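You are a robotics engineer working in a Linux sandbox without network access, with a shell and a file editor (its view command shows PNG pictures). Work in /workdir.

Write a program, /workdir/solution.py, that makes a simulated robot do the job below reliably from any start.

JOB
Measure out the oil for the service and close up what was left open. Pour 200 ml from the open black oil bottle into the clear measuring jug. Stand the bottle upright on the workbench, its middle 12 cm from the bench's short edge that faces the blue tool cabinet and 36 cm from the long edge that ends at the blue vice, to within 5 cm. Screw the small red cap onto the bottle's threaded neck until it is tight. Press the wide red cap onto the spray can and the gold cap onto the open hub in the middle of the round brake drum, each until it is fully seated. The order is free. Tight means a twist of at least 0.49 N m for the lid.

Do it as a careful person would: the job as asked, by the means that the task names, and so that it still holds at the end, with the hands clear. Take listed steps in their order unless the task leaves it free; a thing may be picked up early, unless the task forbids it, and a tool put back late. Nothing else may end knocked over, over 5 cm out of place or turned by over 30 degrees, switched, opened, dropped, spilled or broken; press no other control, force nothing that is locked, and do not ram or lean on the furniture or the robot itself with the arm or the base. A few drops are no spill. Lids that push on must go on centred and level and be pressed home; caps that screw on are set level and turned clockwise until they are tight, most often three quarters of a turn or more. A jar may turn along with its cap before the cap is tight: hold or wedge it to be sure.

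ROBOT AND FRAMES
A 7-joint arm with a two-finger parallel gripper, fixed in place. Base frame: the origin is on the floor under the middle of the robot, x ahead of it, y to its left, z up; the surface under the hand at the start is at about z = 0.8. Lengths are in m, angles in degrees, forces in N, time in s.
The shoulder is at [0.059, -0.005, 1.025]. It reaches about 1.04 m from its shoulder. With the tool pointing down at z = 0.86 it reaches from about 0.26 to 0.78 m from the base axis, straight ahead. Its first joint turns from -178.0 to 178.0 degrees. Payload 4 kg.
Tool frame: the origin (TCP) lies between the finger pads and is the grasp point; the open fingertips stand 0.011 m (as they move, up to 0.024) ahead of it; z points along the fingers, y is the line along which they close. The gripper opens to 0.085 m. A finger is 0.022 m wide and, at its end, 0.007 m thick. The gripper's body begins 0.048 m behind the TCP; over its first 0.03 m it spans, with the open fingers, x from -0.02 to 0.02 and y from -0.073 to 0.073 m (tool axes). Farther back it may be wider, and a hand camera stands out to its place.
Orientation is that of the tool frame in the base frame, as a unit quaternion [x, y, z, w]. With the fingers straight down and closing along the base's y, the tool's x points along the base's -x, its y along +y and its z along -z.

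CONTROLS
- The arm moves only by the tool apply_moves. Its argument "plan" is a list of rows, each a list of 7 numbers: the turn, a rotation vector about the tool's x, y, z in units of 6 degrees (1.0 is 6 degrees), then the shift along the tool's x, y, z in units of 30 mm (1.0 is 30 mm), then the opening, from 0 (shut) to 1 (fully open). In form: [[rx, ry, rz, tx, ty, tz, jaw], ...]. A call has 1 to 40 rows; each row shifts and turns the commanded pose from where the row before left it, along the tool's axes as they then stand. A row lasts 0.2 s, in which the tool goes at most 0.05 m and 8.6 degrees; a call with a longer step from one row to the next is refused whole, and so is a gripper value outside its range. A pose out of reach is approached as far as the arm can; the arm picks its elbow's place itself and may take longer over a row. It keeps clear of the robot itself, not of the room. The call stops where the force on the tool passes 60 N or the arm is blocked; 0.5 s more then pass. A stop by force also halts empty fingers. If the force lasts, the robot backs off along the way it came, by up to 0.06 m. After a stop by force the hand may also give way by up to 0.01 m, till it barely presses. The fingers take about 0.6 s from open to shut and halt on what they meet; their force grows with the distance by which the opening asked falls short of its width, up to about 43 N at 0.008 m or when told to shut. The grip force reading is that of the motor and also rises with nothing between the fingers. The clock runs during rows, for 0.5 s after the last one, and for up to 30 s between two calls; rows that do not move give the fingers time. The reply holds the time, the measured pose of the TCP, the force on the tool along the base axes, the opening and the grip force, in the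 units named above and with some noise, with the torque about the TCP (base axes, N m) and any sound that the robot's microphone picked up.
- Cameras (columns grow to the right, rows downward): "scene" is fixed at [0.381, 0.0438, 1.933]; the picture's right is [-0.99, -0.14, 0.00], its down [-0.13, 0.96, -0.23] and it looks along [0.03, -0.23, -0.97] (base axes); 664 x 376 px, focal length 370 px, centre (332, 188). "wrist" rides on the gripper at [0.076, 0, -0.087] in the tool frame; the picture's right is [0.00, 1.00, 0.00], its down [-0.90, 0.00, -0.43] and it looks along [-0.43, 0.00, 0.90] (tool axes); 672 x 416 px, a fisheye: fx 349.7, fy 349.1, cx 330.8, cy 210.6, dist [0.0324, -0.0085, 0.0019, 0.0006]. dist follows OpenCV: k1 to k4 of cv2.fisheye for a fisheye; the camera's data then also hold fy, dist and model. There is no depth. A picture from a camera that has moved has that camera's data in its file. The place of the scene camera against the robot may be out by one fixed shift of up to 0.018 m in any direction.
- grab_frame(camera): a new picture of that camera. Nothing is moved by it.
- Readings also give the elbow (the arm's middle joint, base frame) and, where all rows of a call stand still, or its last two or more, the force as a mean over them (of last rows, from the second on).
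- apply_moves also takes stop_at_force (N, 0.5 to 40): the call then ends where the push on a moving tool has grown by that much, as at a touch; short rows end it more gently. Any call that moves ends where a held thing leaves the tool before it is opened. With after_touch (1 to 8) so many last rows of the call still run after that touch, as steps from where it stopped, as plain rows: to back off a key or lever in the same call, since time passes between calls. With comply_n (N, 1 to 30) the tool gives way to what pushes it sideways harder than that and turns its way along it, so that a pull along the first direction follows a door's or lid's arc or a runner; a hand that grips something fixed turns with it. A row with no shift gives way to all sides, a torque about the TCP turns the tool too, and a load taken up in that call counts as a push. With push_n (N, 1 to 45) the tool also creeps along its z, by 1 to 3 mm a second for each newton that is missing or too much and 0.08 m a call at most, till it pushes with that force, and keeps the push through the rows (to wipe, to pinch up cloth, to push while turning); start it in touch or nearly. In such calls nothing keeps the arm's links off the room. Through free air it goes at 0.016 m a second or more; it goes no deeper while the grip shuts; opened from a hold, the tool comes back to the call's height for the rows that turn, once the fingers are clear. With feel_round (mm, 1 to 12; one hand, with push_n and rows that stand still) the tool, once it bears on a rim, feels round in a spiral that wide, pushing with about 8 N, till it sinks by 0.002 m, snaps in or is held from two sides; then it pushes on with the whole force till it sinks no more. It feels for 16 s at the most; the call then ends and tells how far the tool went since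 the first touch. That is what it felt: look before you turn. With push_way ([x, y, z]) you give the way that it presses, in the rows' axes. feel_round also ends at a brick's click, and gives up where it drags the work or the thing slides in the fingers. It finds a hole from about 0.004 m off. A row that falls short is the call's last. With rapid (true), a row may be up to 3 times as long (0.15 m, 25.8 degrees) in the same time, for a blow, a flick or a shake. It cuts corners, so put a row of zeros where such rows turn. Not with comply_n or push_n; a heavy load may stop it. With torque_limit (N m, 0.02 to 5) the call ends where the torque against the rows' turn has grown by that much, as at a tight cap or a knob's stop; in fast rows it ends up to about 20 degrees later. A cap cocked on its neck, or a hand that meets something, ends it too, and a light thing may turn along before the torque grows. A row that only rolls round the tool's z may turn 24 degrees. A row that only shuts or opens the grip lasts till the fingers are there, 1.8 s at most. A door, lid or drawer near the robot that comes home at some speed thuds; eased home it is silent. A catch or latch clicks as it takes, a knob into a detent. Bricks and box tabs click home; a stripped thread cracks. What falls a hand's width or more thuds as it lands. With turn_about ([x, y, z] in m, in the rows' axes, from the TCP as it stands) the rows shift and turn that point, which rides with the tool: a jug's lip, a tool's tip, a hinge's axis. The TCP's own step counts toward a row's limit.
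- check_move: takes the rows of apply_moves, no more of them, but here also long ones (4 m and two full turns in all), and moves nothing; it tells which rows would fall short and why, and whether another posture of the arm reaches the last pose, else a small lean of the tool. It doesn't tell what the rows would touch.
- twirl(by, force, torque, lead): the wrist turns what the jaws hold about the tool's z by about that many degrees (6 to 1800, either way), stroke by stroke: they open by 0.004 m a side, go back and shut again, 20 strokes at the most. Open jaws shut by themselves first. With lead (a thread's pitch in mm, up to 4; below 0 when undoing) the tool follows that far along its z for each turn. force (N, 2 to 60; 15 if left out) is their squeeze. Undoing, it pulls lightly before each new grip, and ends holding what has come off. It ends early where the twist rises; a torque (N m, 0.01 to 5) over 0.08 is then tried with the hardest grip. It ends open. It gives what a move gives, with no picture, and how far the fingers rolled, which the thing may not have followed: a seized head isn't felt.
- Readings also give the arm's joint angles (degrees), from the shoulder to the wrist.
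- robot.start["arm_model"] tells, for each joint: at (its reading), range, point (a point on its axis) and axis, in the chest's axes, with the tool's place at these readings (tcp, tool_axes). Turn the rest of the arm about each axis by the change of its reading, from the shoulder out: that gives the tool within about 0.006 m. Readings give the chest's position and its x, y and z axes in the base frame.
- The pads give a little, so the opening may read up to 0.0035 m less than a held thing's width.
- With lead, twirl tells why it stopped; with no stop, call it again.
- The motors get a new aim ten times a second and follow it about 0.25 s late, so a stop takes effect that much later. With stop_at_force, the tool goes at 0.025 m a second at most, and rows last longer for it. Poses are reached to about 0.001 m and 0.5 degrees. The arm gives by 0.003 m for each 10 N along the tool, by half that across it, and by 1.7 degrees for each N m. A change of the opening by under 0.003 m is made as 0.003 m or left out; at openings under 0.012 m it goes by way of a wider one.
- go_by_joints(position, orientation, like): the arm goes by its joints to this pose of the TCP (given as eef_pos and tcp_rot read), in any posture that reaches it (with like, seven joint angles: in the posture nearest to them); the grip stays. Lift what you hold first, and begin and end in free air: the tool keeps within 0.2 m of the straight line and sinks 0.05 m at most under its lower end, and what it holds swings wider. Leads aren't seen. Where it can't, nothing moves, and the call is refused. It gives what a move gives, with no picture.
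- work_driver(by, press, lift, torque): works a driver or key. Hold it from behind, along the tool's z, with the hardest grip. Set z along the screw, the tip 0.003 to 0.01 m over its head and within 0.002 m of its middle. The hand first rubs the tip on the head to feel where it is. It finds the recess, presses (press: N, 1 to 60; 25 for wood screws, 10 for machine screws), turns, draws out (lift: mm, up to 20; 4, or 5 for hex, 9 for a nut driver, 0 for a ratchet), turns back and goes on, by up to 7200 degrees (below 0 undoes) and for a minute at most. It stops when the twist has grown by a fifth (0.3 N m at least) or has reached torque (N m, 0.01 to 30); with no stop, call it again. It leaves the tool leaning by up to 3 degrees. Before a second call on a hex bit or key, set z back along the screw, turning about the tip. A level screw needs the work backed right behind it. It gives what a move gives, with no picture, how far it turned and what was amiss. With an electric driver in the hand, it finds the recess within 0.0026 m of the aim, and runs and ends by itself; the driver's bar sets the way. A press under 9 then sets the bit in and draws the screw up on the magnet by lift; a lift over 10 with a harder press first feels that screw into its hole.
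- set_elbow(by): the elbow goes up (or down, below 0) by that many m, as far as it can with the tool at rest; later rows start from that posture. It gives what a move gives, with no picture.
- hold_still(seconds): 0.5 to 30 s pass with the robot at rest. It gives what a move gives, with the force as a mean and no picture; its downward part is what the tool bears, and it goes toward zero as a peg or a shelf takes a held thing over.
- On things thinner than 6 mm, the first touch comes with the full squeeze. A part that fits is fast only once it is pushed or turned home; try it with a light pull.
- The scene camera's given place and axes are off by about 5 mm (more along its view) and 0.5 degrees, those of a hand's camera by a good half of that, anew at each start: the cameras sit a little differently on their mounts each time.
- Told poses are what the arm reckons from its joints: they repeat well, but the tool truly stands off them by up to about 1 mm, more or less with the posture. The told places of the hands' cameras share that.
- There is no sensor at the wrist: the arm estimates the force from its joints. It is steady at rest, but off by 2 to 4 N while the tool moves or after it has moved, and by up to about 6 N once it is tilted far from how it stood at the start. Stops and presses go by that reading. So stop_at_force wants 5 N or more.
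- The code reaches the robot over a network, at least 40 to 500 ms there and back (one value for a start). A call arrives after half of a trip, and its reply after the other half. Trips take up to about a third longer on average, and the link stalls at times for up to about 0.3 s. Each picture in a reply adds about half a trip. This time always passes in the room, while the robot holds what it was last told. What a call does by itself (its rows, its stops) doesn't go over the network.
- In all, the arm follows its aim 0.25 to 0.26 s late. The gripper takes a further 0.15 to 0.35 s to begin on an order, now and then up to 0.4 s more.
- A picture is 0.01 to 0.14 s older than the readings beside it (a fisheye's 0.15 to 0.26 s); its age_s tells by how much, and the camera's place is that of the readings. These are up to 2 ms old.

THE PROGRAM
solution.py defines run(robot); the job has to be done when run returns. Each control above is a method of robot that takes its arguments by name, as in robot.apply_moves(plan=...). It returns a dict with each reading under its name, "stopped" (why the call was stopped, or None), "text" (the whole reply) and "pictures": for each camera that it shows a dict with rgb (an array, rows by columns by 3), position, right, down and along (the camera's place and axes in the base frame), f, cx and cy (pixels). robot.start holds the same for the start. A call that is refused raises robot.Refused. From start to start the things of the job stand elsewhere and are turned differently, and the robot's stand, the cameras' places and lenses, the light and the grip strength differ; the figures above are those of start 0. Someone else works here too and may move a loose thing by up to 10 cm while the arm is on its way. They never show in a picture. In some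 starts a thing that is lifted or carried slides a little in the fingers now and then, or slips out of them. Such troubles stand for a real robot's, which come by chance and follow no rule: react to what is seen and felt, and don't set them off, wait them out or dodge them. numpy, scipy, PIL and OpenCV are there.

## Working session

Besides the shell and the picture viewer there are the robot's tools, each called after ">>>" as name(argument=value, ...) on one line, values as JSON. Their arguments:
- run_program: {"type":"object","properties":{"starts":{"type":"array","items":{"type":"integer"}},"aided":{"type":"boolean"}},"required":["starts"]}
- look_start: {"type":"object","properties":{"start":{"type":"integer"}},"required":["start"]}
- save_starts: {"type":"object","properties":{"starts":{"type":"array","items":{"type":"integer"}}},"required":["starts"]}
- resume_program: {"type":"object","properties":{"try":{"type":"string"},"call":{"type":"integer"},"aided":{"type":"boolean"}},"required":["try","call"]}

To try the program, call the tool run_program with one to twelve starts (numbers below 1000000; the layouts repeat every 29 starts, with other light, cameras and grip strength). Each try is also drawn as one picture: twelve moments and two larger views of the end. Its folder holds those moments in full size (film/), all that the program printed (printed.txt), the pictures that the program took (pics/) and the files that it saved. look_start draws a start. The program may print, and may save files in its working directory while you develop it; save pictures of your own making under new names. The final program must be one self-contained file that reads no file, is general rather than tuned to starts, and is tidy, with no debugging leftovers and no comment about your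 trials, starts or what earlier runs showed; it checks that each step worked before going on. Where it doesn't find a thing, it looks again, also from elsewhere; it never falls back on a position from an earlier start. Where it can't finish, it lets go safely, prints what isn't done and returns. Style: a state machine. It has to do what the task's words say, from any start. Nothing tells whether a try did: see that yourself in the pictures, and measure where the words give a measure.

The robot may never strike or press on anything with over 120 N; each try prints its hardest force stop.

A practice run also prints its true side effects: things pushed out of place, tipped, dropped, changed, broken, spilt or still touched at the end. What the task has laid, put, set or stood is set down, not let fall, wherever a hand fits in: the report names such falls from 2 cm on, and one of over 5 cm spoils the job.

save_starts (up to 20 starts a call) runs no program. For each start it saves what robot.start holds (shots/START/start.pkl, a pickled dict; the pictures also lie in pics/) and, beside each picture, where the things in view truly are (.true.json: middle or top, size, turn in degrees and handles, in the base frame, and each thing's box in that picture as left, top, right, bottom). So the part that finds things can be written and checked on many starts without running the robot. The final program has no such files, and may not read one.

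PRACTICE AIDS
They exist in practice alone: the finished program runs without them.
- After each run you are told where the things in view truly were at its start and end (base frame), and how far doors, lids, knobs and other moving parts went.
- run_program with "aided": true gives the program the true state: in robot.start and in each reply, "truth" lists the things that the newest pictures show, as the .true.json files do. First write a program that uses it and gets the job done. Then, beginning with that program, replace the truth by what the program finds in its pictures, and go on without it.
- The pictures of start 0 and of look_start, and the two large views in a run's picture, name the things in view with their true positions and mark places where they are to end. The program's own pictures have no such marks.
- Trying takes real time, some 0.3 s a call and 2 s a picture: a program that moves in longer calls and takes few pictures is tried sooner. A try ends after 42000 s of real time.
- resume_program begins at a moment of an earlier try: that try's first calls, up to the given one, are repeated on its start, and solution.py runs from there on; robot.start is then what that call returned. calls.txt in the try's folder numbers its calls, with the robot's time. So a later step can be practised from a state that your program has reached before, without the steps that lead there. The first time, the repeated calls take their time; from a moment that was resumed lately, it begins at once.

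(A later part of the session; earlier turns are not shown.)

```bash
cd /workdir; sed -n 1,340p dev/p6_job.py
```

```text
# --------------------------------------------------------------------------------------------------------- oil

OIL_WANTED, OIL_NEWTONS_PER_ML, STEEPEST = 200, 0.00853, 102
# The millilitres that the bottle keeps at each tilt, with a broad side down.
TILTS = (0, 45, 60, 65, 70, 73, 76, 78, 80, 82, 94, STEEPEST)
KEPT = (949, 940, 913, 890, 852, 817, 765, 717, 648, 564, 84, 0)


class Gauge:
    """Reckons how much oil has run out, by weighing many guesses of the bottle's fill and of the flow."""

    def __init__(self):
        guesses = np.meshgrid(np.arange(220.0, 940, 3), np.geomspace(6, 20, 9), (0.85, 0.93, 1, 1.08, 1.16))
        self.left, self.briskness, self.scale = (guess.ravel() for guess in guesses)
        self.out, self.misfit = np.zeros((2, len(self.left)))
        self.time, self.rest = 0.0, []

    def excess(self, tilt):
        """What each guess has over the lip's level."""
        return np.maximum(0, self.scale * (self.left - np.interp(tilt, TILTS, KEPT)))

    def flow(self, tilt):
        return self.briskness * (self.excess(tilt) / 100) ** 1.5

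    def advance(self, tilt, time):
        """Lets the oil run at this tilt up to a time."""
        for _ in range(8):
            flowed = self.flow(tilt) * max(0, time - self.time) / 8
            self.out, self.left = self.out + flowed, self.left - flowed / self.scale
        self.time = max(time, self.time)

    def weigh(self, newtons):
        """Takes in a force reading. Only those of one rest can be compared, since any move shifts them."""
        self.rest.append(newtons / OIL_NEWTONS_PER_ML - self.out)

    def misfits(self):
        return self.misfit + (len(self.rest) * np.var(self.rest, 0) / 3.0 ** 2 if self.rest else 0)

    def end_rest(self):
        self.misfit, self.rest = self.misfits(), []

    def see(self, millilitres):
        """Takes in a reading of the jug's level."""
        self.misfit = np.minimum(0.6 * (self.misfit - self.misfit.min() + ((self.out - millilitres) / 5) ** 2), 1e3)
        self.out = np.full(len(self.out), float(millilitres))

    def weights(self):
        misfits = self.misfits()
        weights = np.exp((misfits.min() - misfits) / 2)
        return weights / weights.sum()

    def poured(self, tilt, ahead):
        """The millilitres that will be in the jug so many seconds ahead."""
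        return float(self.weights() @ (self.out + ahead * self.flow(tilt)))

    def tilt_for(self, excess):
        """The tilt at which this much, and hardly more, stands over the lip's level."""
        order = np.argsort(self.left)
        most = self.left[order][np.searchsorted(np.cumsum(self.weights()[order]), 0.85)]
        return float(np.interp(most - excess, KEPT[::-1], TILTS[::-1]))


# --------------------------------------------------------------------------------------------------------- job

# How a thing is held: its width as the jaws read it, the opening asked, the fingers' height over its foot.
Hold = namedtuple("Hold", "width ask low")
HOLDS = {"gold cap": Hold(0.0496, 0, 0.012), "wide cap": Hold(0.0625, 0.056, 0.012),
         "small cap": Hold(0.0393, 0, 0.003), "can": Hold(0.066, 0.06, 0.108), "bottle": Hold(0.033, 0, 0.199)}
SIDE_HOLD = Hold(0.0552, 0, 0.125)
# What a cap goes on, the height of that seat's top and of the cap's foot when it is on, and the push that sets it.
Cap = namedtuple("Cap", "seat rim home push")
CAPS = {"gold cap": Cap("drum", 0.068, 0.060, 24), "wide cap": Cap("can", 0.161, 0.130, 14),
        "small cap": Cap("bottle", 0.223, 0.205, 18)}
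# Each thing that is carried, as balls about its foot.
LOADS = {"gold cap": np.array([[0, 0, 0.015, 0.028]]), "wide cap": np.array([[0, 0, 0.022, 0.036]]),
         "small cap": np.array([[0, 0, 0.011, 0.021]]),
         "can": np.array([[0, 0, z, 0.033] for z in (0.02, 0.055, 0.09, 0.128)]),
         "bottle": np.array([[x, 0, z, 0.029] for x in (-0.032, 0, 0.032) for z in (0.02, 0.052, 0.084, 0.116, 0.148)]
                            + [[0, 0, 0.2, 0.022]])}
AROUND = range(-165, 181, 15)
OPEN = 0.085
TIGHT_TORQUE = 0.49
GOAL_FROM_CORNER = np.array([-0.12, -0.36, 0])
WEDGE_FROM_VICE = np.array([-0.092, -0.035, 0])
DUTIES = {"gold cap": "the gold cap is not pressed home on the hub",
          "wide cap": "the wide cap is not pressed home on the spray can",
          "oil": "the oil is not measured out",
          "bottle": "the bottle does not stand at its place",
          "small cap": "the small cap is not tight on the bottle"}
AFTER = {"bottle": "oil", "small cap": "bottle"}


def top_grip(name, azimuth, lean):
    """The tool's pose that holds a round thing from above, about the thing's foot."""
    hold, rot = HOLDS[name], leaning(azimuth, lean)
    edge = 0.011 * min(1, lean / 25)
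    height = hold.low + (0.011 - edge) * np.sin(np.radians(lean))
    return height * UP - rot @ [-edge, 0, fingertip(hold.width)], rot


def side_grip(end, pitch):
    """The tool's pose that holds the bottle by its broad faces, coming from one end."""
    return SIDE_HOLD.low * UP - 0.026 * heading(end), leaning(end, 90 - pitch)


def tip_grip(name, tilt, azimuth, lean, width):
    """The tool's pose, about the foot of a fallen cap, that takes it by its middle with the very fingertips."""
    half, rot = SHAPES[name].height / 2, turn([0, 1, 0], -tilt) @ leaning(azimuth, lean)
    return half * UP - (fingertip(width) + 0.011 - half) * rot[:, 2], rot


def tipped(jug, way, side, tilt):
    """The bottle's pose when it tips toward the azimuth way, one broad side down, its lip over the jug."""
    rot = turn(UP, way + 90 * side) @ turn([1, 0, 0], side * tilt)
    height = np.interp(tilt, (0, 30, 45, 60, 75, 100), (0.315, 0.285, 0.26, 0.235, 0.21, 0.195))
    lip = jug + height * UP - np.interp(tilt, (0, 30, 45), (0.11, 0.05, 0.02)) * heading(way)
    return lip - rot @ [0, -side * 0.0165, 0.21], rot


def standing(grip, foot, azimuth):
    """The tool's pose, facing the azimuth, at which a thing in this grip stands upright on a place."""
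    return chain((foot, turn(UP, azimuth - facing(grip[1]))), grip)


def as_load(name, pose):
    """A thing's balls in the tool frame, given its pose there."""
    return np.column_stack([LOADS[name][:, :3] @ pose[1].T + pose[0], LOADS[name][:, 3]])


def ways_to_take(name, pose, grips, back=0.0):
    """Paths down to each grip on a thing and up again, beginning where the fingers are well above it."""
    top, paths = max((part @ pose[1][2]).max() for part in SHAPES[name].parts) + pose[0][2], []
    for grip in grips:
        tool = chain(pose, grip)
        before, lift = backed(tool, back), top - tool[0][2] + 0.06
        paths.append([raised(before, lift), raised(before, lift / 2), before, tool, raised(tool, 0.05)])
    return paths


def ways_down(poses, grip):
    """Paths that bring a thing in this grip down to each pose, and take the empty hand away."""
    downs = [chain(pose, grip) for pose in poses]
    return [[raised(down, 0.12), raised(down, 0.06), down] + [raised(backed(down, 0.02), by) for by in (0, 0.08, 0.17)]
            for down in downs]


def ways_to_pour(jug, grip):
    """Paths that tip the bottle over the jug, and for each the way and side that tipped() takes."""
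    choices = [(way, side) for way in range(0, 360, 10) for side in (1, -1)]
    tilts = np.linspace(0, STEEPEST, 8)
    return [[chain(tipped(jug, *choice, tilt), grip) for tilt in tilts] for choice in choices], choices


class Job:
    """The state machine. Each state is a method that returns the next state; a Trouble leads to recover."""

    def __init__(self, robot):
        self.robot, self.room = robot, Room()
        self.arm = Arm(robot, self.room)
        self.eye = Eye(robot, self.arm, self.room)
        self.gauge = Gauge()
        self.todo, self.duty = list(DUTIES), "survey"
        self.seated = set()
        self.failures, self.moves = Counter(), Counter()

    def run(self):
        state = self.survey
        while state:
            try:
                state = state()
            except (Trouble, self.robot.Refused) as trouble:
                print("%s: %s" % (state.__name__, trouble))
                self.failures[self.duty] += 1
                state = self.recover if sum(self.failures.values()) < 30 else None
        for duty in self.todo:
            print("Not done:", DUTIES[duty])

    # States: the course of the job

    def survey(self):
        """Finds the things on the bench, looking again from other places for those that are missed."""
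        self.duty = "survey"
        covered = self.seated | {CAPS[name].seat for name in self.seated - {"small cap"}}
        names = [name for name in LOOSE if name not in covered]
        for swing in (0, 12, -12):
            names = self.eye.survey(names, swing + 4 * self.failures["survey"])
            if not names:
                break
        return self.choose

    def choose(self):
        ready = [duty for duty in self.todo if self.failures[duty] < 5 and AFTER.get(duty) not in self.todo]
        if not ready:
            return self.finish
        self.duty = min(ready, key=lambda duty: (duty not in self.seated, self.failures[duty]))
        if self.duty in self.seated:
            return self.wedge if self.duty == "small cap" else self.check_cap
        return self.take_cap if self.duty in CAPS else self.take_bottle

    def recover(self):
        """Frees the hand of whatever it still holds, and begins anew with a look at the bench."""
        arm, eye = self.arm, self.eye
        arm.wait()
        name = next(iter(eye.held), None)
        if name and arm.grips() and name not in self.seated:
            arm.withdraw(0.02)
            p, rot = chain(arm.pose, eye.held[name])
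            if p[2] < BENCH_Z + 0.08 and rot[2, 2] > 0.9 and eye.vacant(p[:2], name):
                self.set_down(name, standing(undo(eye.held[name]), at(p, 0), facing(arm.rot)))
            else:
                arm.rise(0.04)
                self.put_down(name, *self.spare_poses(name))
        elif name in CAPS and name not in self.seated:
            eye.upset.add(name)
        self.let_go()
        for _ in range(2):
            arm.rise(0.05)
        return self.survey if self.failures["survey"] < 3 else self.finish

    def finish(self):
        self.arm.rise(0.05)

    # States: the caps

    def take_cap(self):
        name, cap = self.duty, CAPS[self.duty]
        seat = self.eye.place_of(cap.seat)
        pose = self.eye.look_at(name)
        grips, costs = [], []
        for lean in (0,) if name == "small cap" else (0, 15, 25, 35, 45, 55):
            grip = top_grip(name, 0, lean)
            onward = self.arm.price(self.ways_onto(seat, grip), skip=(cap.seat, name), load=as_load(name, undo(grip)))
            grips += [top_grip(name, azimuth, lean) for azimuth in AROUND]
            costs += [onward + lean / 60] * len(AROUND)
        if tilt_of(pose) == 0 and self.price_of_taking(name, pose, grips, costs) < np.inf:
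            self.take(name, grips, costs, HOLDS[name])
            return self.set_cap
        if tilt_of(pose) == 0 and self.shift_can(name, grips, costs):
            return self.take_cap
        return self.fetch_cap

    def fetch_cap(self):
        """Brings a cap that has fallen over, or stands in an awkward place, to a free place and nearer to upright."""
        name, eye = self.duty, self.eye
        self.moves[name] += 1
        if self.moves[name] > 8:
            raise Trouble("the %s does not come to stand upright" % name)
        tilt, height = tilt_of(eye.things[name]), SHAPES[name].height
        ways = [(HOLDS[name], (0, 180), (0,) if tilt == 90 else AROUND)]
        if tilt == 90:
            ways.append((Hold(height, height - 0.008, 0), (90, -90), (0,)))
        poses, prices = self.spare_poses(name)
        for hold, azimuths, spins in ways:
            grips, costs, plain = [], [], []
            for azimuth in azimuths:
                for lean in (-45, -35, 0, 20, 35, 45, 55):
                    grip = tip_grip(name, tilt, azimuth, lean, hold.width)
                    onward = self.arm.price(ways_down(poses, grip), prices, skip=(name, "bench"))
                    grips += [chain((np.zeros(3), turn(UP, spin)), grip) for spin in spins]
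                    costs += [onward + abs(lean) / 100] * len(spins)
                    plain += [grip] * len(spins)
            if self.price_of_taking(name, eye.things[name], grips, costs) < np.inf:
                self.hold(name, undo(plain[self.take(name, grips, costs, hold)]))
                self.put_down(name, poses, prices)
                eye.upset.add(name)
                return self.take_cap
        raise Trouble("the hand can't get at the %s" % name)

    def set_cap(self):
        arm, eye, name, cap = self.arm, self.eye, self.duty, CAPS[self.duty]
        paths = self.ways_onto(eye.place_of(cap.seat), undo(eye.held[name]))
        path = paths[arm.reach(paths, skip=(cap.seat,))]
        view = self.watch_load(name)
        moved = eye.spot(cap.seat, view)
        if moved is None:
            raise Trouble("the %s is not where it was" % cap.seat)
        if moved > 0.015:
            return self.set_cap
        foot = at(eye.place_of(cap.seat), cap.home)
        home = standing(undo(eye.held[name]), foot, facing(path[2][1]))
        arm.trace([raised(home, cap.rim - cap.home + 0.03)])
        arm.trace([raised(home, cap.rim - cap.home + 0.008)], 0.02)
        arm.sounds = ""
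        arm.touch(raised(home, -0.003), 7)
        if arm.p[2] > home[0][2] + 0.0065:
            arm.press(10, 5, feel_round=6)
        self.check_hold(name, HOLDS[name])
        if arm.p[2] > home[0][2] + 0.0065:
            raise Trouble("the %s does not go onto its seat" % name)
        self.seated.add(name)
        if name == "small cap":
            return self.run_down
        eye.note(name, (foot, LEVEL))
        arm.press(cap.push, 10)
        self.let_go()
        arm.withdraw(0.08)
        return self.check_cap

    def check_cap(self):
        """A push-on cap is home when it shows on its seat and has been heard to snap."""
        self.seated.discard(self.duty)
        self.eye.look_at(self.duty)
        if self.eye.place_of(self.duty)[2] < BENCH_Z + 0.05:
            raise Trouble("the %s has come off its seat" % self.duty)
        self.seated.add(self.duty)
        if "snap" not in self.arm.sounds:
            return self.press_cap
        self.todo.remove(self.duty)
        return self.choose

    def press_cap(self):
        """Presses the cap home from above with the shut fingertips."""
        arm, name = self.arm, self.duty
        top = self.eye.place_of(name) + SHAPES[name].height * UP
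        choices = [(azimuth, lean) for azimuth in AROUND for lean in (0, 15, 25, 35, 45)]
        paths = []
        for azimuth, lean in choices:
            rot = leaning(azimuth, lean)
            tool = top - rot @ [-0.011 * min(1, lean / 10), 0, fingertip(0.01)], rot
            paths.append([raised(tool, 0.06), raised(tool, 0.006), raised(tool, -0.01)])
        path = paths[arm.reach(paths, [lean / 60 for _, lean in choices], skip=(name, CAPS[name].seat))]
        arm.grip(0)
        arm.trace([path[1]], 0.02)
        for force in (15, 25, 35, 45):
            if "snap" not in arm.sounds:
                arm.press(force, 12)
        arm.withdraw(0.06)
        arm.grip(OPEN)
        if "snap" not in arm.sounds:
            raise Trouble("the %s did not snap home" % name)
        return self.check_cap

    def run_down(self):
        """Turns the small cap down its thread, until the bottle goes round with it."""
        arm, eye = self.arm, self.eye
        for _ in range(4):
            before = eye.things["bottle"]
            arm.roll([10] * 29, push_n=CAPS["small cap"].push)
            view = eye.past_load(eye.snap())
            guesses = [(before[0], turn(UP, yaw)) for yaw in range(0, 180, 20)]
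```

```bash
cd /workdir; sed -n 341,680p dev/p6_job.py
```

```text
            pose, quality = best_fit(SHAPES["bottle"], [view], guesses, level_spread(0.008, 12))
            if quality < SHAPES["bottle"].sure:
                raise Trouble("the bottle does not show under the hand")
            eye.note("bottle", pose)
            if abs(wrapped(azimuth_of(pose[1][:, 0]) - azimuth_of(before[1][:, 0]), 180)) > 8:
                self.let_go()
                arm.withdraw(0.05)
                return self.wedge
            arm.grip(0.06)
            arm.withdraw(0.0)
            arm.roll([-20] * 14 + [-10])
            arm.grip(0)
        raise Trouble("the small cap does not take the thread")

    def wedge(self):
        """Carries the bottle by its cap to the vice, whose back keeps it from turning, and tightens the cap there."""
        arm, eye = self.arm, self.eye
        start, vice = eye.look_at("bottle"), eye.things["vice"]
        back = (start[0] if apart(start[0], self.goal()) < 0.025 else self.goal()), start[1]
        grips = [raised(top_grip("small cap", end, 0), CAPS["small cap"].home) for end in (0, 180)]
        paths, costs, choices = [], [], []
        for grip in grips:
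            for yaw in (90, -90):
                for lift, aside in ((0.022, 0.02), (0.022, 0.035), (0.022, 0.005), (0.05, 0.02), (0.1, 0.02)):
                    end = chain(vice, (WEDGE_FROM_VICE, turn(UP, yaw)))
                    near = end[0] + vice[1] @ [-aside, 0, 0], end[1]
                    far = near[0] + vice[1] @ [0, -0.07, 0], end[1]
                    way = [start, *line(start, far, count=5), *line(far, near, count=2), *line(near, far, count=2),
                           *line(far, back, count=5)]
                    way = [chain(raised(pose, lift), grip) for pose in way]
                    paths.append([raised(way[0], 0.03), *way[:8], rolled(way[7], 50), *way[7:]])
                    costs.append(20 * lift)
                    choices.append((grip, chain(end, grip)))
        index = arm.reach(paths, costs, skip=("bottle", "bench"), load=as_load("bottle", undo(grips[0])),
                          laden=set(range(1, 18)) - {9}, wanted=0.015, least=0.002)
        path, (grip, snug) = paths[index], choices[index]
        if arm.touch(chain(start, grip), 10):
            raise Trouble("the hand met something on its way to the small cap")
        arm.grip(0)
        self.hold("bottle", undo(grip))
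        self.check_hold("small cap", HOLDS["small cap"])
        arm.trace(path[1:9], 0.015, 5)
        tight = self.tighten(snug, -vice[1][:, 0])
        arm.trace(path[10:], 0.012, 4)
        self.set_down("bottle", chain(back, grip))
        arm.withdraw(0.08)
        if not tight:
            raise Trouble("the small cap did not come tight")
        return self.check_bottle

    def check_bottle(self):
        if apart(self.eye.look_at("bottle")[0], self.goal()) > 0.038:
            raise Trouble("the bottle is not at its place")
        self.todo.remove("small cap")
        return self.choose

    # States: the oil

    def take_bottle(self):
        jug = self.eye.place_of("jug")
        bottle = self.eye.look_at("bottle")
        poses, prices = self.goal_poses()
        grips, costs = [], []
        for pitch in (12, 20, 28, 36):
            grip = side_grip(0, pitch)
            load = as_load("bottle", undo(grip))
            onward = self.arm.price(ways_down(poses, grip), prices, skip=("bottle", "bench"), load=load, laden=range(3))
            if "oil" in self.todo:
                onward += self.arm.price(ways_to_pour(jug, grip)[0], skip=("bottle",), load=load, wanted=0.02)
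            grips += [grip, side_grip(180, pitch)]
            costs += [onward + abs(pitch - 22) / 40] * 2
        if self.price_of_taking("bottle", bottle, grips, costs, 0.02) == np.inf and self.moves["bottle"] < 3:
            poses = [(bottle[0] + share * (self.goal() - bottle[0]), bottle[1] @ turn(UP, yaw))
                     for share in (0.4, 1) for yaw in range(-90, 91, 30)]
            self.shift("bottle", poses, [self.price_of_taking("bottle", pose, grips, costs, 0.02) for pose in poses])
            return self.take_bottle
        self.take("bottle", grips, costs, SIDE_HOLD, 0.02)
        return self.measure if "oil" in self.todo else self.stand_bottle

    def measure(self):
        """With the bottle upright in the hand, finds the jug and reads how much oil is in it."""
        arm, eye = self.arm, self.eye
        grip, jug = undo(eye.held["bottle"]), eye.place_of("jug")
        paths, costs = [], []
        for azimuth in AROUND:
            for height in (0.05, 0.11, 0.17):
                for column in (125, 537):
                    p, rot = standing(grip, at(jug, height), azimuth)
                    paths.append([eye.sighting(jug + 0.04 * UP, rot, (column, 215), p[2])])
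                    costs.append(10 * height + 5 * eye.blocked(paths[-1][0], jug + 0.02 * UP, ("jug",)))
        arm.reach(paths, costs, grip[1][2], least=0.02, wanted=0.05)
        view = self.watch_load("bottle")
        moved = eye.spot("jug", view)
        if moved is None:
            raise Trouble("the jug is not where it was")
        if moved > 0.03:
            return self.measure
        oil = read_oil(view, eye.place_of("jug"))
        if oil is None:
            raise Trouble("the oil's level can't be made out")
        self.gauge.see(oil)
        if oil > OIL_WANTED - 7:
            print("The jug holds %.0f ml." % oil)
            self.todo.remove("oil")
            self.duty = "bottle"
            return self.stand_bottle
        hold = undo(eye.held["bottle"])[0]
        return self.stand_bottle if abs(hold[0]) > 0.036 or hold[2] > SIDE_HOLD.low + 0.016 else self.pour

    def pour(self):
        """Tips the bottle step by step, and meters the oil by how the load lightens while the arm is at rest."""
        arm, gauge, jug = self.arm, self.gauge, self.eye.place_of("jug")
        grip = undo(self.eye.held["bottle"])
        paths, choices = ways_to_pour(jug, grip)
        way, side = choices[arm.reach(paths, upright=grip[1][2], wanted=0.02)]
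        self.watch_load("bottle")
        grip, tilt = undo(self.eye.held["bottle"]), 0.0

        def tip(start, end):
            tilts = np.linspace(start, end, int(np.ceil(abs(end - start) / 5)) + 1)[1:]
            arm.trace([chain(tipped(jug, way, side, tilt), grip) for tilt in tilts], 0.045, 8)

        def present():
            return float(np.degrees(np.arccos(np.clip(arm.rot[2] @ grip[1][2], -1, 1))))

        before = gauge.poured(0, 0)
        target, steps = OIL_WANTED - 0.05 * (OIL_WANTED - before), 0
        try:
            while (missing := target - gauge.poured(present(), 1.4)) > 0 and len(gauge.rest) < 25 and steps < 20:
                wanted = gauge.tilt_for(min(150, missing + 45))
                if steps == 0 or (len(gauge.rest) >= 3 and wanted > present() + 0.7):
                    gauge.end_rest()
                    was = present()
                    tip(tilt, wanted + (tilt - was) * (steps > 0))
                    gauge.advance(was, arm.reply["time"] - 0.5)
                    tilt, steps = wanted + (tilt - was) * (steps > 0), steps + 1
                weight = arm.wait(0.7)[2]
                gauge.advance(present(), arm.reply["time"] - 0.35)
                gauge.weigh(weight)
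        finally:
            gauge.end_rest()
            gauge.advance(present(), arm.reply["time"] + 0.7)
            if arm.grips():
                tip(present(), 0)
        if missing > 0 and gauge.poured(0, 0) < before + 3:
            raise Trouble("no more oil comes")
        return self.measure

    def stand_bottle(self):
        self.put_down("bottle", *self.goal_poses())
        if "oil" not in self.todo:
            self.todo.remove("bottle")
        return self.choose

    # Places and ways

    def goal(self):
        return self.eye.corner[0] + self.eye.corner[1] @ GOAL_FROM_CORNER

    def goal_poses(self):
        """Poses of the bottle at and close around its goal, with their costs."""
        choices = [(offset, yaw) for offset in [np.zeros(3), *circle(0.022, 6)] for yaw in AROUND[::2]]
        return ([(self.goal() + offset, self.eye.corner[1] @ turn(UP, yaw)) for offset, yaw in choices],
                [40 * np.linalg.norm(offset) for offset, _ in choices])

    def spare_poses(self, name):
        """Poses at free places, with their costs. Failing better, a cap may lie there with its top to the robot."""
        choices = [(place, tilt, yaw) for place in self.eye.free_places() for yaw in AROUND[1::2]
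                   for tilt in ((0, 90) if name in CAPS else (0,))]
        return ([resting(name, place, tilt, azimuth_of(-place) + yaw) for place, tilt, yaw in choices],
                [tilt / 90 * (5 + abs(yaw) / 60) for _, tilt, yaw in choices])

    def ways_onto(self, seat, grip):
        """Paths that bring the cap onto its seat, each beginning where the seat is in view."""
        cap, paths = CAPS[self.duty], []
        for azimuth in AROUND:
            home = standing(grip, at(seat, cap.home), azimuth_of(seat) + azimuth)
            over = raised(home, cap.rim - cap.home + 0.03)
            look = self.eye.sighting(at(seat, cap.rim), home[1], (331, 130), over[0][2] + 0.04)
            turns = [rolled(home, by) for by in range(50, 301, 50)] if self.duty == "small cap" else []
            paths.append([look, over, home] + turns)
        return paths

    def price_of_taking(self, name, pose, grips, costs, back=0.0):
        return self.arm.price(ways_to_take(name, pose, grips, back), costs, skip=(name, "bench"))

    # Steps that the states share

    def take(self, name, grips, costs, hold, back=0.0, lift=0.05):
        """Grips a thing in the best of several ways (the tool's poses about its foot), lifts it and tells which."""
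        arm, eye = self.arm, self.eye
        tilt = tilt_of(eye.things[name])
        for _ in range(4):
            index = arm.reach(ways_to_take(name, eye.things[name], grips, back), costs, skip=(name, "bench"))
            view = eye.snap()
            moved = eye.spot(name, view)
            if moved is None:
                eye.look_at(name)
            elif not eye.follow_others(name, view) and moved < 0.008:
                break
        else:
            raise Trouble("the %s does not stay in place" % name)
        if tilt_of(eye.things[name]) != tilt:
            raise Trouble("the %s has turned over" % name)
        over, _, before, tool, _ = ways_to_take(name, eye.things[name], [grips[index]], back)[0]
        arm.trace([over])
        if arm.touch(before, 10) or (back and arm.touch(tool, 10)):
            eye.upset |= {name} & set(CAPS)
            raise Trouble("the hand met something on its way to the %s" % name)
        arm.grip(hold.ask)
        p, rot = chain(undo(arm.pose), eye.things[name])
        self.hold(name, (p - (p + rot @ (grips[index][0][2] * UP))[1] * LEVEL[1], rot))
        self.check_hold(name, hold)
        arm.trace([raised(arm.pose, lift)], 0.015)
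        self.check_hold(name, hold)
        return index

    def shift_can(self, name, grips, costs):
        """Sets the spray can a little aside, if that makes room for the hand at a cap. Tells whether it did."""
        eye = self.eye
        if self.moves["can"] or "wide cap" in self.seated or apart(eye.place_of("can"), eye.place_of(name)) > 0.2:
            return False
        can = eye.look_at("can")
        poses, prices = [(can[0] + offset, LEVEL) for offset in circle(0.04, 12)], []
        for pose in poses:
            eye.note("can", pose)
            prices.append(self.price_of_taking(name, eye.things[name], grips, costs))
        eye.note("can", can)
        if min(prices) < np.inf:
            self.shift("can", poses, prices)
        return min(prices) < np.inf

    def shift(self, name, poses, costs):
        """Takes a thing from above, carries it low over the bench and stands it at the best of several poses."""
        arm, start = self.arm, self.eye.things[name]
        if min(costs) == np.inf:
            raise Trouble("there is no better place for the %s" % name)
        leans = (25, 35, 50) if name == "can" else (0, 20, 35)
        grips = [top_grip(name, azimuth, lean) for lean in leans for azimuth in AROUND]
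        self.take(name, grips, np.repeat(leans, len(AROUND)) / 100, HOLDS[name], lift=0.018)
        grip, paths, prices = undo(self.eye.held[name]), [], []
        now = chain(raised(arm.pose, -0.018), self.eye.held[name])
        if apart(now[0], start[0]) > 0.01:
            raise Trouble("the %s was moved" % name)
        for pose, cost in zip(poses, costs):
            for lift in (0.018, 0.05, 0.1, 0.18):
                way = [raised(step, lift) for step in (now, *line(now, pose, count=6))] + [pose, raised(pose, 0.07)]
                paths.append([chain(step, grip) for step in way])
                prices.append(cost + 15 * lift + 3 * apart(now[0], pose[0]) + angle_between(now[1], pose[1]) / 300)
        options = arm.options(paths, prices, ("bench",), here=True, wanted=0.02, least=0.004)
        if not options:
            raise Trouble("no way found to set the %s aside" % name)
        *way, down, clear = paths[options[0][1]]
        self.moves[name] += 1
        arm.trace(way, 0.015, 5)
        self.set_down(name, down)
        arm.trace([clear], 0.02)

    def check_hold(self, name, hold):
        if not self.arm.grips() or abs(self.arm.width - hold.width) > 0.005:
            raise Trouble("the fingers don't hold the %s" % name)

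    def hold(self, name, pose):
        self.eye.forget(name)
        self.eye.held = {name: pose}
        self.arm.load = as_load(name, pose)

    def let_go(self):
        self.arm.grip(OPEN)
        self.eye.held, self.arm.load = {}, NO_BALLS

    def watch_load(self, name):
        """Looks whether the load has slid in the fingers. Gives the view, with the load masked out."""
        view = self.eye.snap()
        if not self.arm.grips():
            raise Trouble("the %s has left the fingers" % name)
        self.hold(name, self.eye.refit_load(name, view))
        return self.eye.past_load(view)

    def put_down(self, name, poses, costs):
        """Carries the load to the best of several poses, sets it down there and takes the hand away."""
        arm, eye = self.arm, self.eye
        for _ in range(3):
            before = eye.held[name]
            index = arm.reach(ways_down(poses, undo(before)), costs, None if name in CAPS else before[1][:, 2],
                              skip=("bench",), laden=range(3))
            if name in CAPS:
                break
            if not eye.follow_others(name, self.watch_load(name)) and angle_between(before[1], eye.held[name][1]) < 3:
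                break
        path = ways_down([poses[index]], undo(eye.held[name]))[0]
        self.set_down(name, path[2])
        arm.trace([backed(arm.pose, 0.02), path[-1]], 0.02)

    def set_down(self, name, down):
        """Lowers the load until the bench bears it, and lets go."""
        arm = self.arm
        arm.trace([raised(down, 0.018)], 0.02)
        if not arm.touch(raised(down, -0.015), 7):
            raise Trouble("the %s does not come to stand" % name)
        p, rot = pose = chain(arm.pose, self.eye.held[name])
        yaw = azimuth_of(rot[:, 1]) - 90
        self.eye.note(name, resting(name, p + rot[:, 2] * SHAPES[name].height / 2, tilt_of(pose), yaw))
        self.let_go()

    def twists(self, count, by, **options):
        """Turns the tool clockwise in steps and gives the torques against that. Each step's reading errs anew."""
        readings = []
        for _ in range(count):
            self.arm.roll([by / 2] * 2, **options)
            readings.append(self.arm.reply["torque"][2])
        return readings

    def tighten(self, snug, away):
        """Bears down on the wedged bottle and turns its cap. Tells whether the twist was enough."""
        arm, free = self.arm, self.arm.pose
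        slack = []
        for _ in range(3):
            arm.roll([-3, -3])
            slack += self.twists(3, 2)
        arm.trace([raised((snug[0] + 0.006 * away, snug[1]), 0.008), raised(snug, 0.004)], 0.004)
        push = float(np.clip(0.55 * arm.reply["grasp_force"], 14, 22))
        arm.press(push, 8)
        readings, twist = [], 0.0
        while len(readings) < 24 and twist < TIGHT_TORQUE + 0.17:
            readings += self.twists(1, 2, push_n=push)
            twist = max(twist, np.sum(readings[-5:]) / 5 - np.mean(slack))
        arm.withdraw(0.012)
        arm.trace([(free[0], arm.rot)], 0.006)
        return twist > TIGHT_TORQUE + 0.05


def run(robot):
    Job(robot).run()
```

```bash
cd /workdir; cat dev/x_log.py dev/x_nopour.py dev/exp14.py dev/t28.py dev/t20.py dev/show.py dev/plan29.py; ls runs | tail -30
```

```text
# ---- dev logging (not part of the final program)
import os, pickle, sys, time
_LOG=open('log.txt','w'); _N=[0]; _TRUTH=[None]; _JOB=[None]; _T0=time.time()
def log(*a):
    t=_JOB[0].arm.reply['time'] if _JOB[0] else 0
    print('%6.1f'%t,*a,file=_LOG,flush=True)
def _key(t):
    n=t['name']
    if n=='lid': return 'small cap' if max(t['size'])<0.055 else 'wide cap'
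    return {'grease cap':'gold cap','motor oil bottle':'bottle','measuring jug':'jug','penetrating oil can':'can','brake drum':'drum','mower cylinder head':'head'}.get(n)
_SEEN={}; TORQUE=True
def _true(name):
    t=(_TRUTH[0] or {}).get(name)
    if t is None: return None
    c=np.array(t['centre'])
    return c-0.015*heading(t['yaw']) if name=='jug' else c
def _mid(name,pose): return pose[0]+pose[1][:,2]*{'bottle':.1115,'small cap':.011,'wide cap':.023,'gold cap':.015,'can':.081}.get(name,0)
class _Robot:
    def __init__(s,r): s.r=r; s.start=r.start; s.Refused=r.Refused; s.n=0
    def __getattr__(s,k):
        f=getattr(s.r,k)
        def g(**kw):
            s.n+=1
            try: r=f(**kw)
            except s.r.Refused as e: log('   REFUSED',k,str(e)[:150]); raise
            extra=[l for l in r['text'].split('\n') if l.split(':')[0].strip() not in ('time','eef_pos','tcp_rot','force','torque','gripper_width','grasp_force','joint angles','elbow','chest position','chest axes','mean force','',"joints allow a turn about the tool's z of",'stops so far') and k!='grab_frame']
            opt={a:b for a,b in kw.items() if a in('push_n','feel_round','stop_at_force')}
            roll=k=='apply_moves' and len(kw['plan'])==2 and kw['plan'][0][2] and not any(kw['plan'][0][3:6])
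            if r.get('stopped') or any('heard' in l for l in extra) or ('push_n' in opt and not roll):
                log('   #%d'%s.n,k,opt,r['eef_pos'],'F',r['force'],'w',r['gripper_width'],'|'.join(extra)[:200])
            if r.get('truth'):
                _TRUTH[0]={_key(t):t for t in r['truth'] if _key(t)}
                for n,t in _TRUTH[0].items():
                    held=_JOB[0] and (n in _JOB[0].eye.held or (n=='small cap' and n in _JOB[0].seated))
                    if n in _SEEN and not held and not _SEEN[n][2] and np.linalg.norm(np.array(t['centre'])-_SEEN[n][0])>0.004: log('   MOVED',n,_SEEN[n][0],'(t=%.1f)'%_SEEN[n][1],'->',t['centre'],'yaw',t['yaw'],'tilt',t['tilt'])
                    _SEEN[n]=(t['centre'],_JOB[0].arm.reply['time'],held)
            if TORQUE and roll:
                T=_TRUTH[0] or {}; rel='rel %.1f'%wrapped(T['small cap']['yaw']-T['bottle']['yaw'],180) if 'small cap' in T and 'bottle' in T else ''
                log('      roll',round(kw['plan'][0][2]*6,1),'az %.1f'%facing(Rotation.from_quat(r['tcp_rot']).as_matrix()),'T',r['torque'],'F',r['force'],r['eef_pos'],rel)
            s.last=r
            return r
        return g
def _snap(self,_f=Eye.snap):
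    v=_f(self); r=self.robot.last; _N[0]+=1; who=sys._getframe(1).f_code.co_name
    pickle.dump({'pic':r['pictures']['wrist'],'p':self.arm.p,'R':self.arm.rot,'w':self.arm.width,'truth':_TRUTH[0] if r.get('truth') else None,'mount':self.mount,'tint':self.tint,'things':dict(self.things),'held':dict(self.held),'who':who,'corner':self.corner},open('v%02d.pkl'%_N[0],'wb'))
    return v
Eye.snap=_snap
_Q=[]
def best_fit(*a,_f=best_fit,**k):
    r=_f(*a,**k); _Q.append(r[1]); return r
def _spot(self,name,*views,_f=Eye.spot):
    _Q.clear(); r=_f(self,name,*views); t=_true(name); P=self.things[name]
    log('  v%02d spot'%_N[0],name,'moved',None if r is None else round(r*1e3,1),'q',np.round(_Q[:5],2),'tilt',tilt_of(P),*(('err',(1e3*(_mid(name,P)-t)[:2]).round(1),'true tilt',_TRUTH[0][name]['tilt']) if t is not None else (P[0].round(4),)))
    return r
Eye.spot=_spot
def _survey(self,names,*a,_f=Eye.survey):
    r=_f(self,names,*a); log('  v%02d survey'%_N[0],{n:self.things[n][0][:2].round(3).tolist() if n in self.things else None for n in names},'missed',r); return r
Eye.survey=_survey
def _refit(self,name,view,_f=Eye.refit_load):
    b=self.held[name]; a=_f(self,name,view); t=(_TRUTH[0] or {}).get(name); W=chain(self.arm.pose,a)
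    log('  v%02d refit'%_N[0],name,'same' if a is b else (1e3*(_mid(name,a)-_mid(name,b))).round(1),round(angle_between(a[1],b[1]),1),'w',self.arm.width,*(('err',(1e3*(np.array(t['centre'])-_mid(name,W))).round(1),'tilt',t['tilt'],'model %.1f'%np.degrees(np.arccos(min(1,W[1][2,2])))) if t else ()))
    return a
Eye.refit_load=_refit
def _follow(self,poses,*a,_f=Arm.follow,**k):
    r=_f(self,poses,*a,**k)
    if not r and not self.reply['stopped']: log('   SHORT',(1e3*(self.p-poses[-1][0])).round(1),round(angle_between(self.rot,poses[-1][1]),1),self.reply['joint angles'],self.reply['text'][-200:].replace('\n','|'))
    return r
Arm.follow=_follow
def read_oil(*a,_f=read_oil):
    r=_f(*a); log('  v%02d OIL'%_N[0],r); return r
def _weigh(self,n,_f=Gauge.weigh):
    _f(self,n); j=_JOB[0]; t=np.degrees(np.arccos(np.clip(j.arm.rot[2]@j.eye.held['bottle'][1][:,2],-1,1))); w=self.weights(); T=(_TRUTH[0] or {}).get('bottle',{})
    log('      weigh tilt %.2f F %.3f'%(t,n),'n',len(self.rest),'poured %.1f ahead %.1f left %.0f sd %.0f'%(self.poured(t,0),self.poured(t,1.4),w@self.left,np.sqrt(w@self.left**2-(w@self.left)**2)),'true tilt',T.get('tilt'),'real %.0f'%(time.time()-_T0))
Gauge.weigh=_weigh
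def _wrap(name,show=False):
    f=getattr(Job,name)
    def g(self,*a,**k):
        if not show: log('#%d'%self.robot.n,name,self.duty,'(real %.0f)'%(time.time()-_T0))
        try: r=f(self,*a,**k)
        except Trouble as e:
            if not show: log('TROUBLE',e)
            raise
        if show: log('    ',name,[x for x in a if isinstance(x,(int,float,str))],'->',r if r is not None else '','w',self.arm.width,self.arm.reply['grasp_force'],'z',self.arm.p[2],'lean %.0f'%np.degrees(np.arccos(-np.clip(self.arm.rot[2,2],-1,1))))
        return r
    g.__name__=name; setattr(Job,name,g)
for _n in 'survey choose take_cap fetch_cap set_cap press_cap check_cap take_bottle measure pour stand_bottle run_down wedge check_bottle recover finish shift put_down'.split():
    if hasattr(Job,_n): _wrap(_n)
for _n in 'tighten take set_down'.split(): _wrap(_n,True)
SKIP=()
def run(robot):
    job=_JOB[0]=Job(_Robot(robot))
    if 'pour' in SKIP:
        global read_oil
        _r=read_oil
        read_oil=lambda *a:(_r(*a),200.)[1]
    for d in SKIP:
        if d in job.todo: job.todo.remove(d)
    try: job.run()
    finally: log('end: calls',job.robot.n,'real %.0f s'%(time.time()-_T0),'cpu %.0f'%time.process_time(),'todo',job.todo,'failures',dict(job.failures))
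SKIP=('pour',)
TRIALS=[(20,0,0,0),(28,0,0,0),(20,3,0,0),(20,3,3,0),(20,5,3,0),(28,4,3,0),(14,4,2,0),(20,4,2,4),(20,4,2,-4)]
def run(robot):
    T=layout(); arm=Arm(robot,Room()); arm.jaw=0; Rb=turn(UP,T['yaw']); o=at(T['B'](0,0),0); f=open('log.txt','w')
    def tr():
        tr={(t['name'] if t['name']!='lid' else 'lid%d'%(max(t['size'])<0.055)):t for t in arm.reply.get('truth') or []}
        return tr.get('motor oil bottle'),tr.get('lid1')
    B=lambda p:(1e3*(np.array(p)-o)@Rb).round(0)
    p0,R0=arm.pose; X,Y=Rb[:,0],Rb[:,1]; az0=facing(R0); arm.roll([0.1]); yaw0=tr()[0]['yaw']
    for push,pre,lat,tan in TRIALS:
        arm.press(push,8)
        piv=arm.p-0.016*UP; Q=turn(Y,-pre)
        if pre or lat: arm.follow([(piv+Q@(arm.p-piv)+lat*1e-3*X+tan*1e-3*Y,Q@arm.rot)],0.004,2,push_n=push)
        print('trial',push,pre,lat,tan,'F',(np.array(arm.reply['force'])@Rb).round(1),'T',(np.array(arm.reply['torque'])@Rb).round(2),B(arm.p),B(tr()[0]['centre']),tr()[0]['tilt'],file=f); rows=[]
        for k in range(14):
            P=arm.p; arm.follow([(P,turn(UP,-2)@arm.rot)],0.004,1.01,push_n=push); b,c=tr()
            rows.append((100*arm.reply['torque'][2],wrapped(b['yaw']-yaw0,180),b['tilt'],wrapped(c['yaw']-b['yaw'],180),wrapped(c['yaw']-facing(arm.rot),180),*(np.array(arm.reply['force'])@Rb)[:2],B(arm.p)[0],B(arm.p)[2]))
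        for nm,r in zip('T yaw tilt rel slip Fx Fy x z'.split(),np.array(rows).T): print('  %5s'%nm,' '.join('%4.0f'%x for x in r),'  mean8 %.0f'%r[6:].mean() if nm=='T' else '',file=f,flush=True)
        arm.withdraw(0.012); arm.trace([(p0-0.012*X+0.004*UP,R0)],0.006); arm.touch((p0-0.012*X-0.012*UP,R0),6); arm.grip(0.07); arm.withdraw(0.0); arm.roll([0.1]); b,c=tr()
        d=wrapped(b['yaw']-yaw0,180); P=np.array([*c['centre'][:2],p0[2]-0.004]); arm.trace([(P,turn(UP,d)@R0)],0.006); arm.grip(0)
        arm.trace([(P+0.004*UP,arm.rot),(p0-0.006*X,R0),(p0,R0)],0.004)
from t26 import *
def samples():
    for f in sorted(glob.glob('/workdir/runs/0[23][0-9]_*/v*.pkl')):
        d=pickle.load(open(f,'rb'))
        if d.get('who')!='face' or d.get('held') : continue
        T=dict(d['truth'] or {})
        if '034_start33' in f and 11<=int(f[-6:-4])<=17: T['gold cap']={'centre':[0.469,-0.146,0.817],'tilt':174,'yaw':0}
        v=None
        for name in TOP_RIMS:
            t=T.get(name)
            if not t or t['centre'][2]>0.84: continue
            if v is None: v=View(d['pic'],d['w'],d['mount']); v.balance(d['tint'])
            u=v.pixel(np.array(t['centre']))
            if np.linalg.norm(u-[331,200])>110: continue
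            yield f[14:-4],name,t,v
def feats(name,v,pose):
    sh=SHAPES[name]; mid=pose[0]+pose[1][:,2]*sh.height/2; to=unit(v.place-mid); ax=pose[1][:,2]*np.sign(to@pose[1][:,2])
    R=Rotation.align_vectors([ax,-to],[UP,[1,0,0]],weights=[np.inf,1])[0].as_matrix()
    r={'gold cap':.021,'small cap':.0165,'wide cap':.03}[name]
    disc=np.concatenate([circle(k*r,24) for k in (.5,.7,.85)]); disc=disc[disc[:,0]>0]
    c=sample(v.rgb,v.pixel(mid+ax*sh.height/2+disc@R.T)[None])[0]
    b=np.median(v.rgb[(v.maps['bench']>0.5)&(np.hypot(*(np.mgrid[:416,:672][::-1].T-v.pixel(mid)).T)<140)],0)
    return np.percentile(c,25,0)/b,np.degrees(np.arcsin(abs(to@ax)))
if __name__=='__main__':
  rows=[]
  for f,name,t,v in samples():
    P=np.array(t['centre']); sh=SHAPES[name]; out=[]
    for tilt in (0,180,90):
        g=[resting(name,P,tilt,y) for y in (range(0,360,30) if tilt==90 else (0,))]
        out.append(best_fit(sh,[v],g,level_spread(0.007,17*(tilt==90))))
    k={0:0,180:1,90:2}[90*round(t['tilt']/90)]; ft,ang=feats(name,v,out[k][0])
    extra=''
    if k==2:
        p=out[2][0]; y=azimuth_of(p[1][:,2]); tw=best_fit(sh,[v],[resting(name,p[0]+p[1][:,2]*sh.height/2,90,y+180)],level_spread(0.003,4)); extra='yaw %.0f twin %.2f topfacing %d'%(y,tw[1],(v.place-p[0])@p[1][:,2]>0)
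    rows.append((name,k,'%s %s tilt %d q %s R %s ang %.0f %s'%(f,name[:5],t['tilt'],np.round([o[1] for o in out],2),ft.round(2),ang,extra)))
  for r in sorted(rows): print(r[2])
from sv import *
def load(run,n):
    d=pickle.load(open(f'/workdir/runs/{run}/v{n:02d}.pkl','rb')); v=View(d['pic'],d['w'],d['mount']); v.balance(d['tint']); return d,v
if __name__=='__main__':
    ims=[]
    for run,n in (('028_start33',9),('028_start2',9),('028_start8',12),('028_start2',12),('028_start8',21),('028_start8',18)):
        d,v=load(run,n); (name,pose),=d['held'].items(); W=chain((d['p'],d['R']),pose)
        pts,nm,ct,sn=SHAPES[name].outline(v,W); uv=v.pixel(pts@W[1].T+W[0]); im=bgr(v.rgb)
        for u,s in zip(uv,sn): cv2.circle(im,tuple(np.int32(u)),1,(0,255,0) if s else (255,0,255),-1)
        ims.append(im)
    cv2.imwrite('v.png',np.vstack([np.hstack(ims[i:i+2]) for i in (0,2,4)]))
from t20 import *
ims=[]
for a in sys.argv[1:]:
    run,n=a.split(':'); d,v=load(run,int(n)); im=bgr(v.rgb)
    cv2.putText(im,a,(4,16),0,0.5,(0,255,255),1); ims.append(im)
while len(ims)%2: ims.append(ims[0]*0)
cv2.imwrite('v.png',np.vstack([np.hstack(ims[i:i+2]) for i in range(0,len(ims),2)]))
# dry planning over all layouts with truth instead of vision
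from lib import *
loadlib(globals(),['x_truth.py'])
class TrueEye(Eye):
    def survey(s,names,swing=0):
        if s.corner is not None: return []
        T=s.T; Rb=turn(UP,T['yaw']); s.corner=at(T['corner'],0),Rb; s.note('vice',(at(T['B'](.2545,.43),0),Rb))
        T['jug']=T['jugbox']-0.015*heading(T['jug_yaw'])[:2]
        for n in names:
            k=n.split()[0]; s.note(n,(at(T[k],0),turn(UP,T.get(k+'_yaw',0))))
        g=Grid(0.6*heading(azimuth_of(s.middle)),0.6,0.003); xy=g.points(0)[...,:2]; b=(xy-T['B'](0,0))@Rb[:2,:2]
        d=np.minimum(np.linalg.norm(xy-T['head'],axis=-1)-0.068,np.hypot(np.maximum(0,b[...,0]+0.36),np.maximum(0,0.1-b[...,1])))
        s.room.layers=[(g,d,CLUTTER_HEIGHT)]; s.bare=g,np.ones_like(d)
        s.arm.reach([[camera_pose(at(0.53*heading(azimuth_of(s.middle)-24),0.52),azimuth_of(s.middle)-24,-3)]])
        return []
    def snap(s): return None
    def past_load(s,v): return v
    def refit_load(s,n,v): return s.held[n]
    def spot(s,*a): return 0.0
    def follow_others(s,*a): return False
read_oil=lambda *a: LV.pop(0)
def best_fit(sh,v,g,sp): return (g[0][0],j.eye.things['bottle'][1]@turn(UP,37)),1
Job.check_hold=lambda *a:None
Arm.grips=lambda s:bool(j.eye.held)
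Job.tighten=lambda s,*a:(s.arm.roll([2]*22),True)[1]
def _press(s,*a,**k): s.sounds='snap'
Arm.press=_press
_touch=Arm.touch
def touch(s,p,f): _touch(s,p,f); return f==7
Arm.touch=touch
Gauge.poured=lambda s,t,a: 200 if t>92 or s.time>1e5 else 0
Gauge.tilt_for=lambda s,e: STEEPEST
_reach=Arm.reach
def reach(s,paths,costs=0.0,upright=None,**k):
    nm=sys._getframe(1).f_code.co_name
    if nm in('face','survey'): return _reach(s,paths,costs,upright,**k)
    o=s.options(paths,**k); t=time.time(); i=_reach(s,paths,costs,upright,**k); c=min(x[0] for x in o if x[1]==i)
    if nm=='take' and sys._getframe(2).f_code.co_name=='shift': nm='SHIFT'
    if nm=='take' and sys._getframe(2).f_code.co_name=='fetch_cap': nm='FETCH'
    R=paths[i][-1][1]; print('%s %d/%.1f/%.0f'%(nm[:5],len(o),c,np.degrees(np.arccos(-np.clip(R[2,2],-1,1)))),end='|'); return i
Arm.reach=reach
def make(i):
    global LV,j
    LV=[0,200]; rb=Dry(i,Kinematics); j=Job(rb); j.eye=TrueEye(rb,j.arm,j.room); j.eye.T=layout(i); return j
if __name__=='__main__':
  for i in map(int,sys.argv[1:]):
    make(i); t=time.time(); print(i,end=' ')
    j.run(); print(' %.0fs'%(time.time()-t),flush=True)
024_start127
024_start132
024_start134
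024_start141
024_start142
024_start144
025_start2
026_start2
027_start2
027_start21
028_start2
028_start33
028_start6
028_start8
029_start0
029_start1
029_start12
029_start15
029_start23
029_start9
030_start15
031_start15
032_start15
033_start15
034_start0
034_start119
034_start2
034_start33
034_start5
034_start6
```

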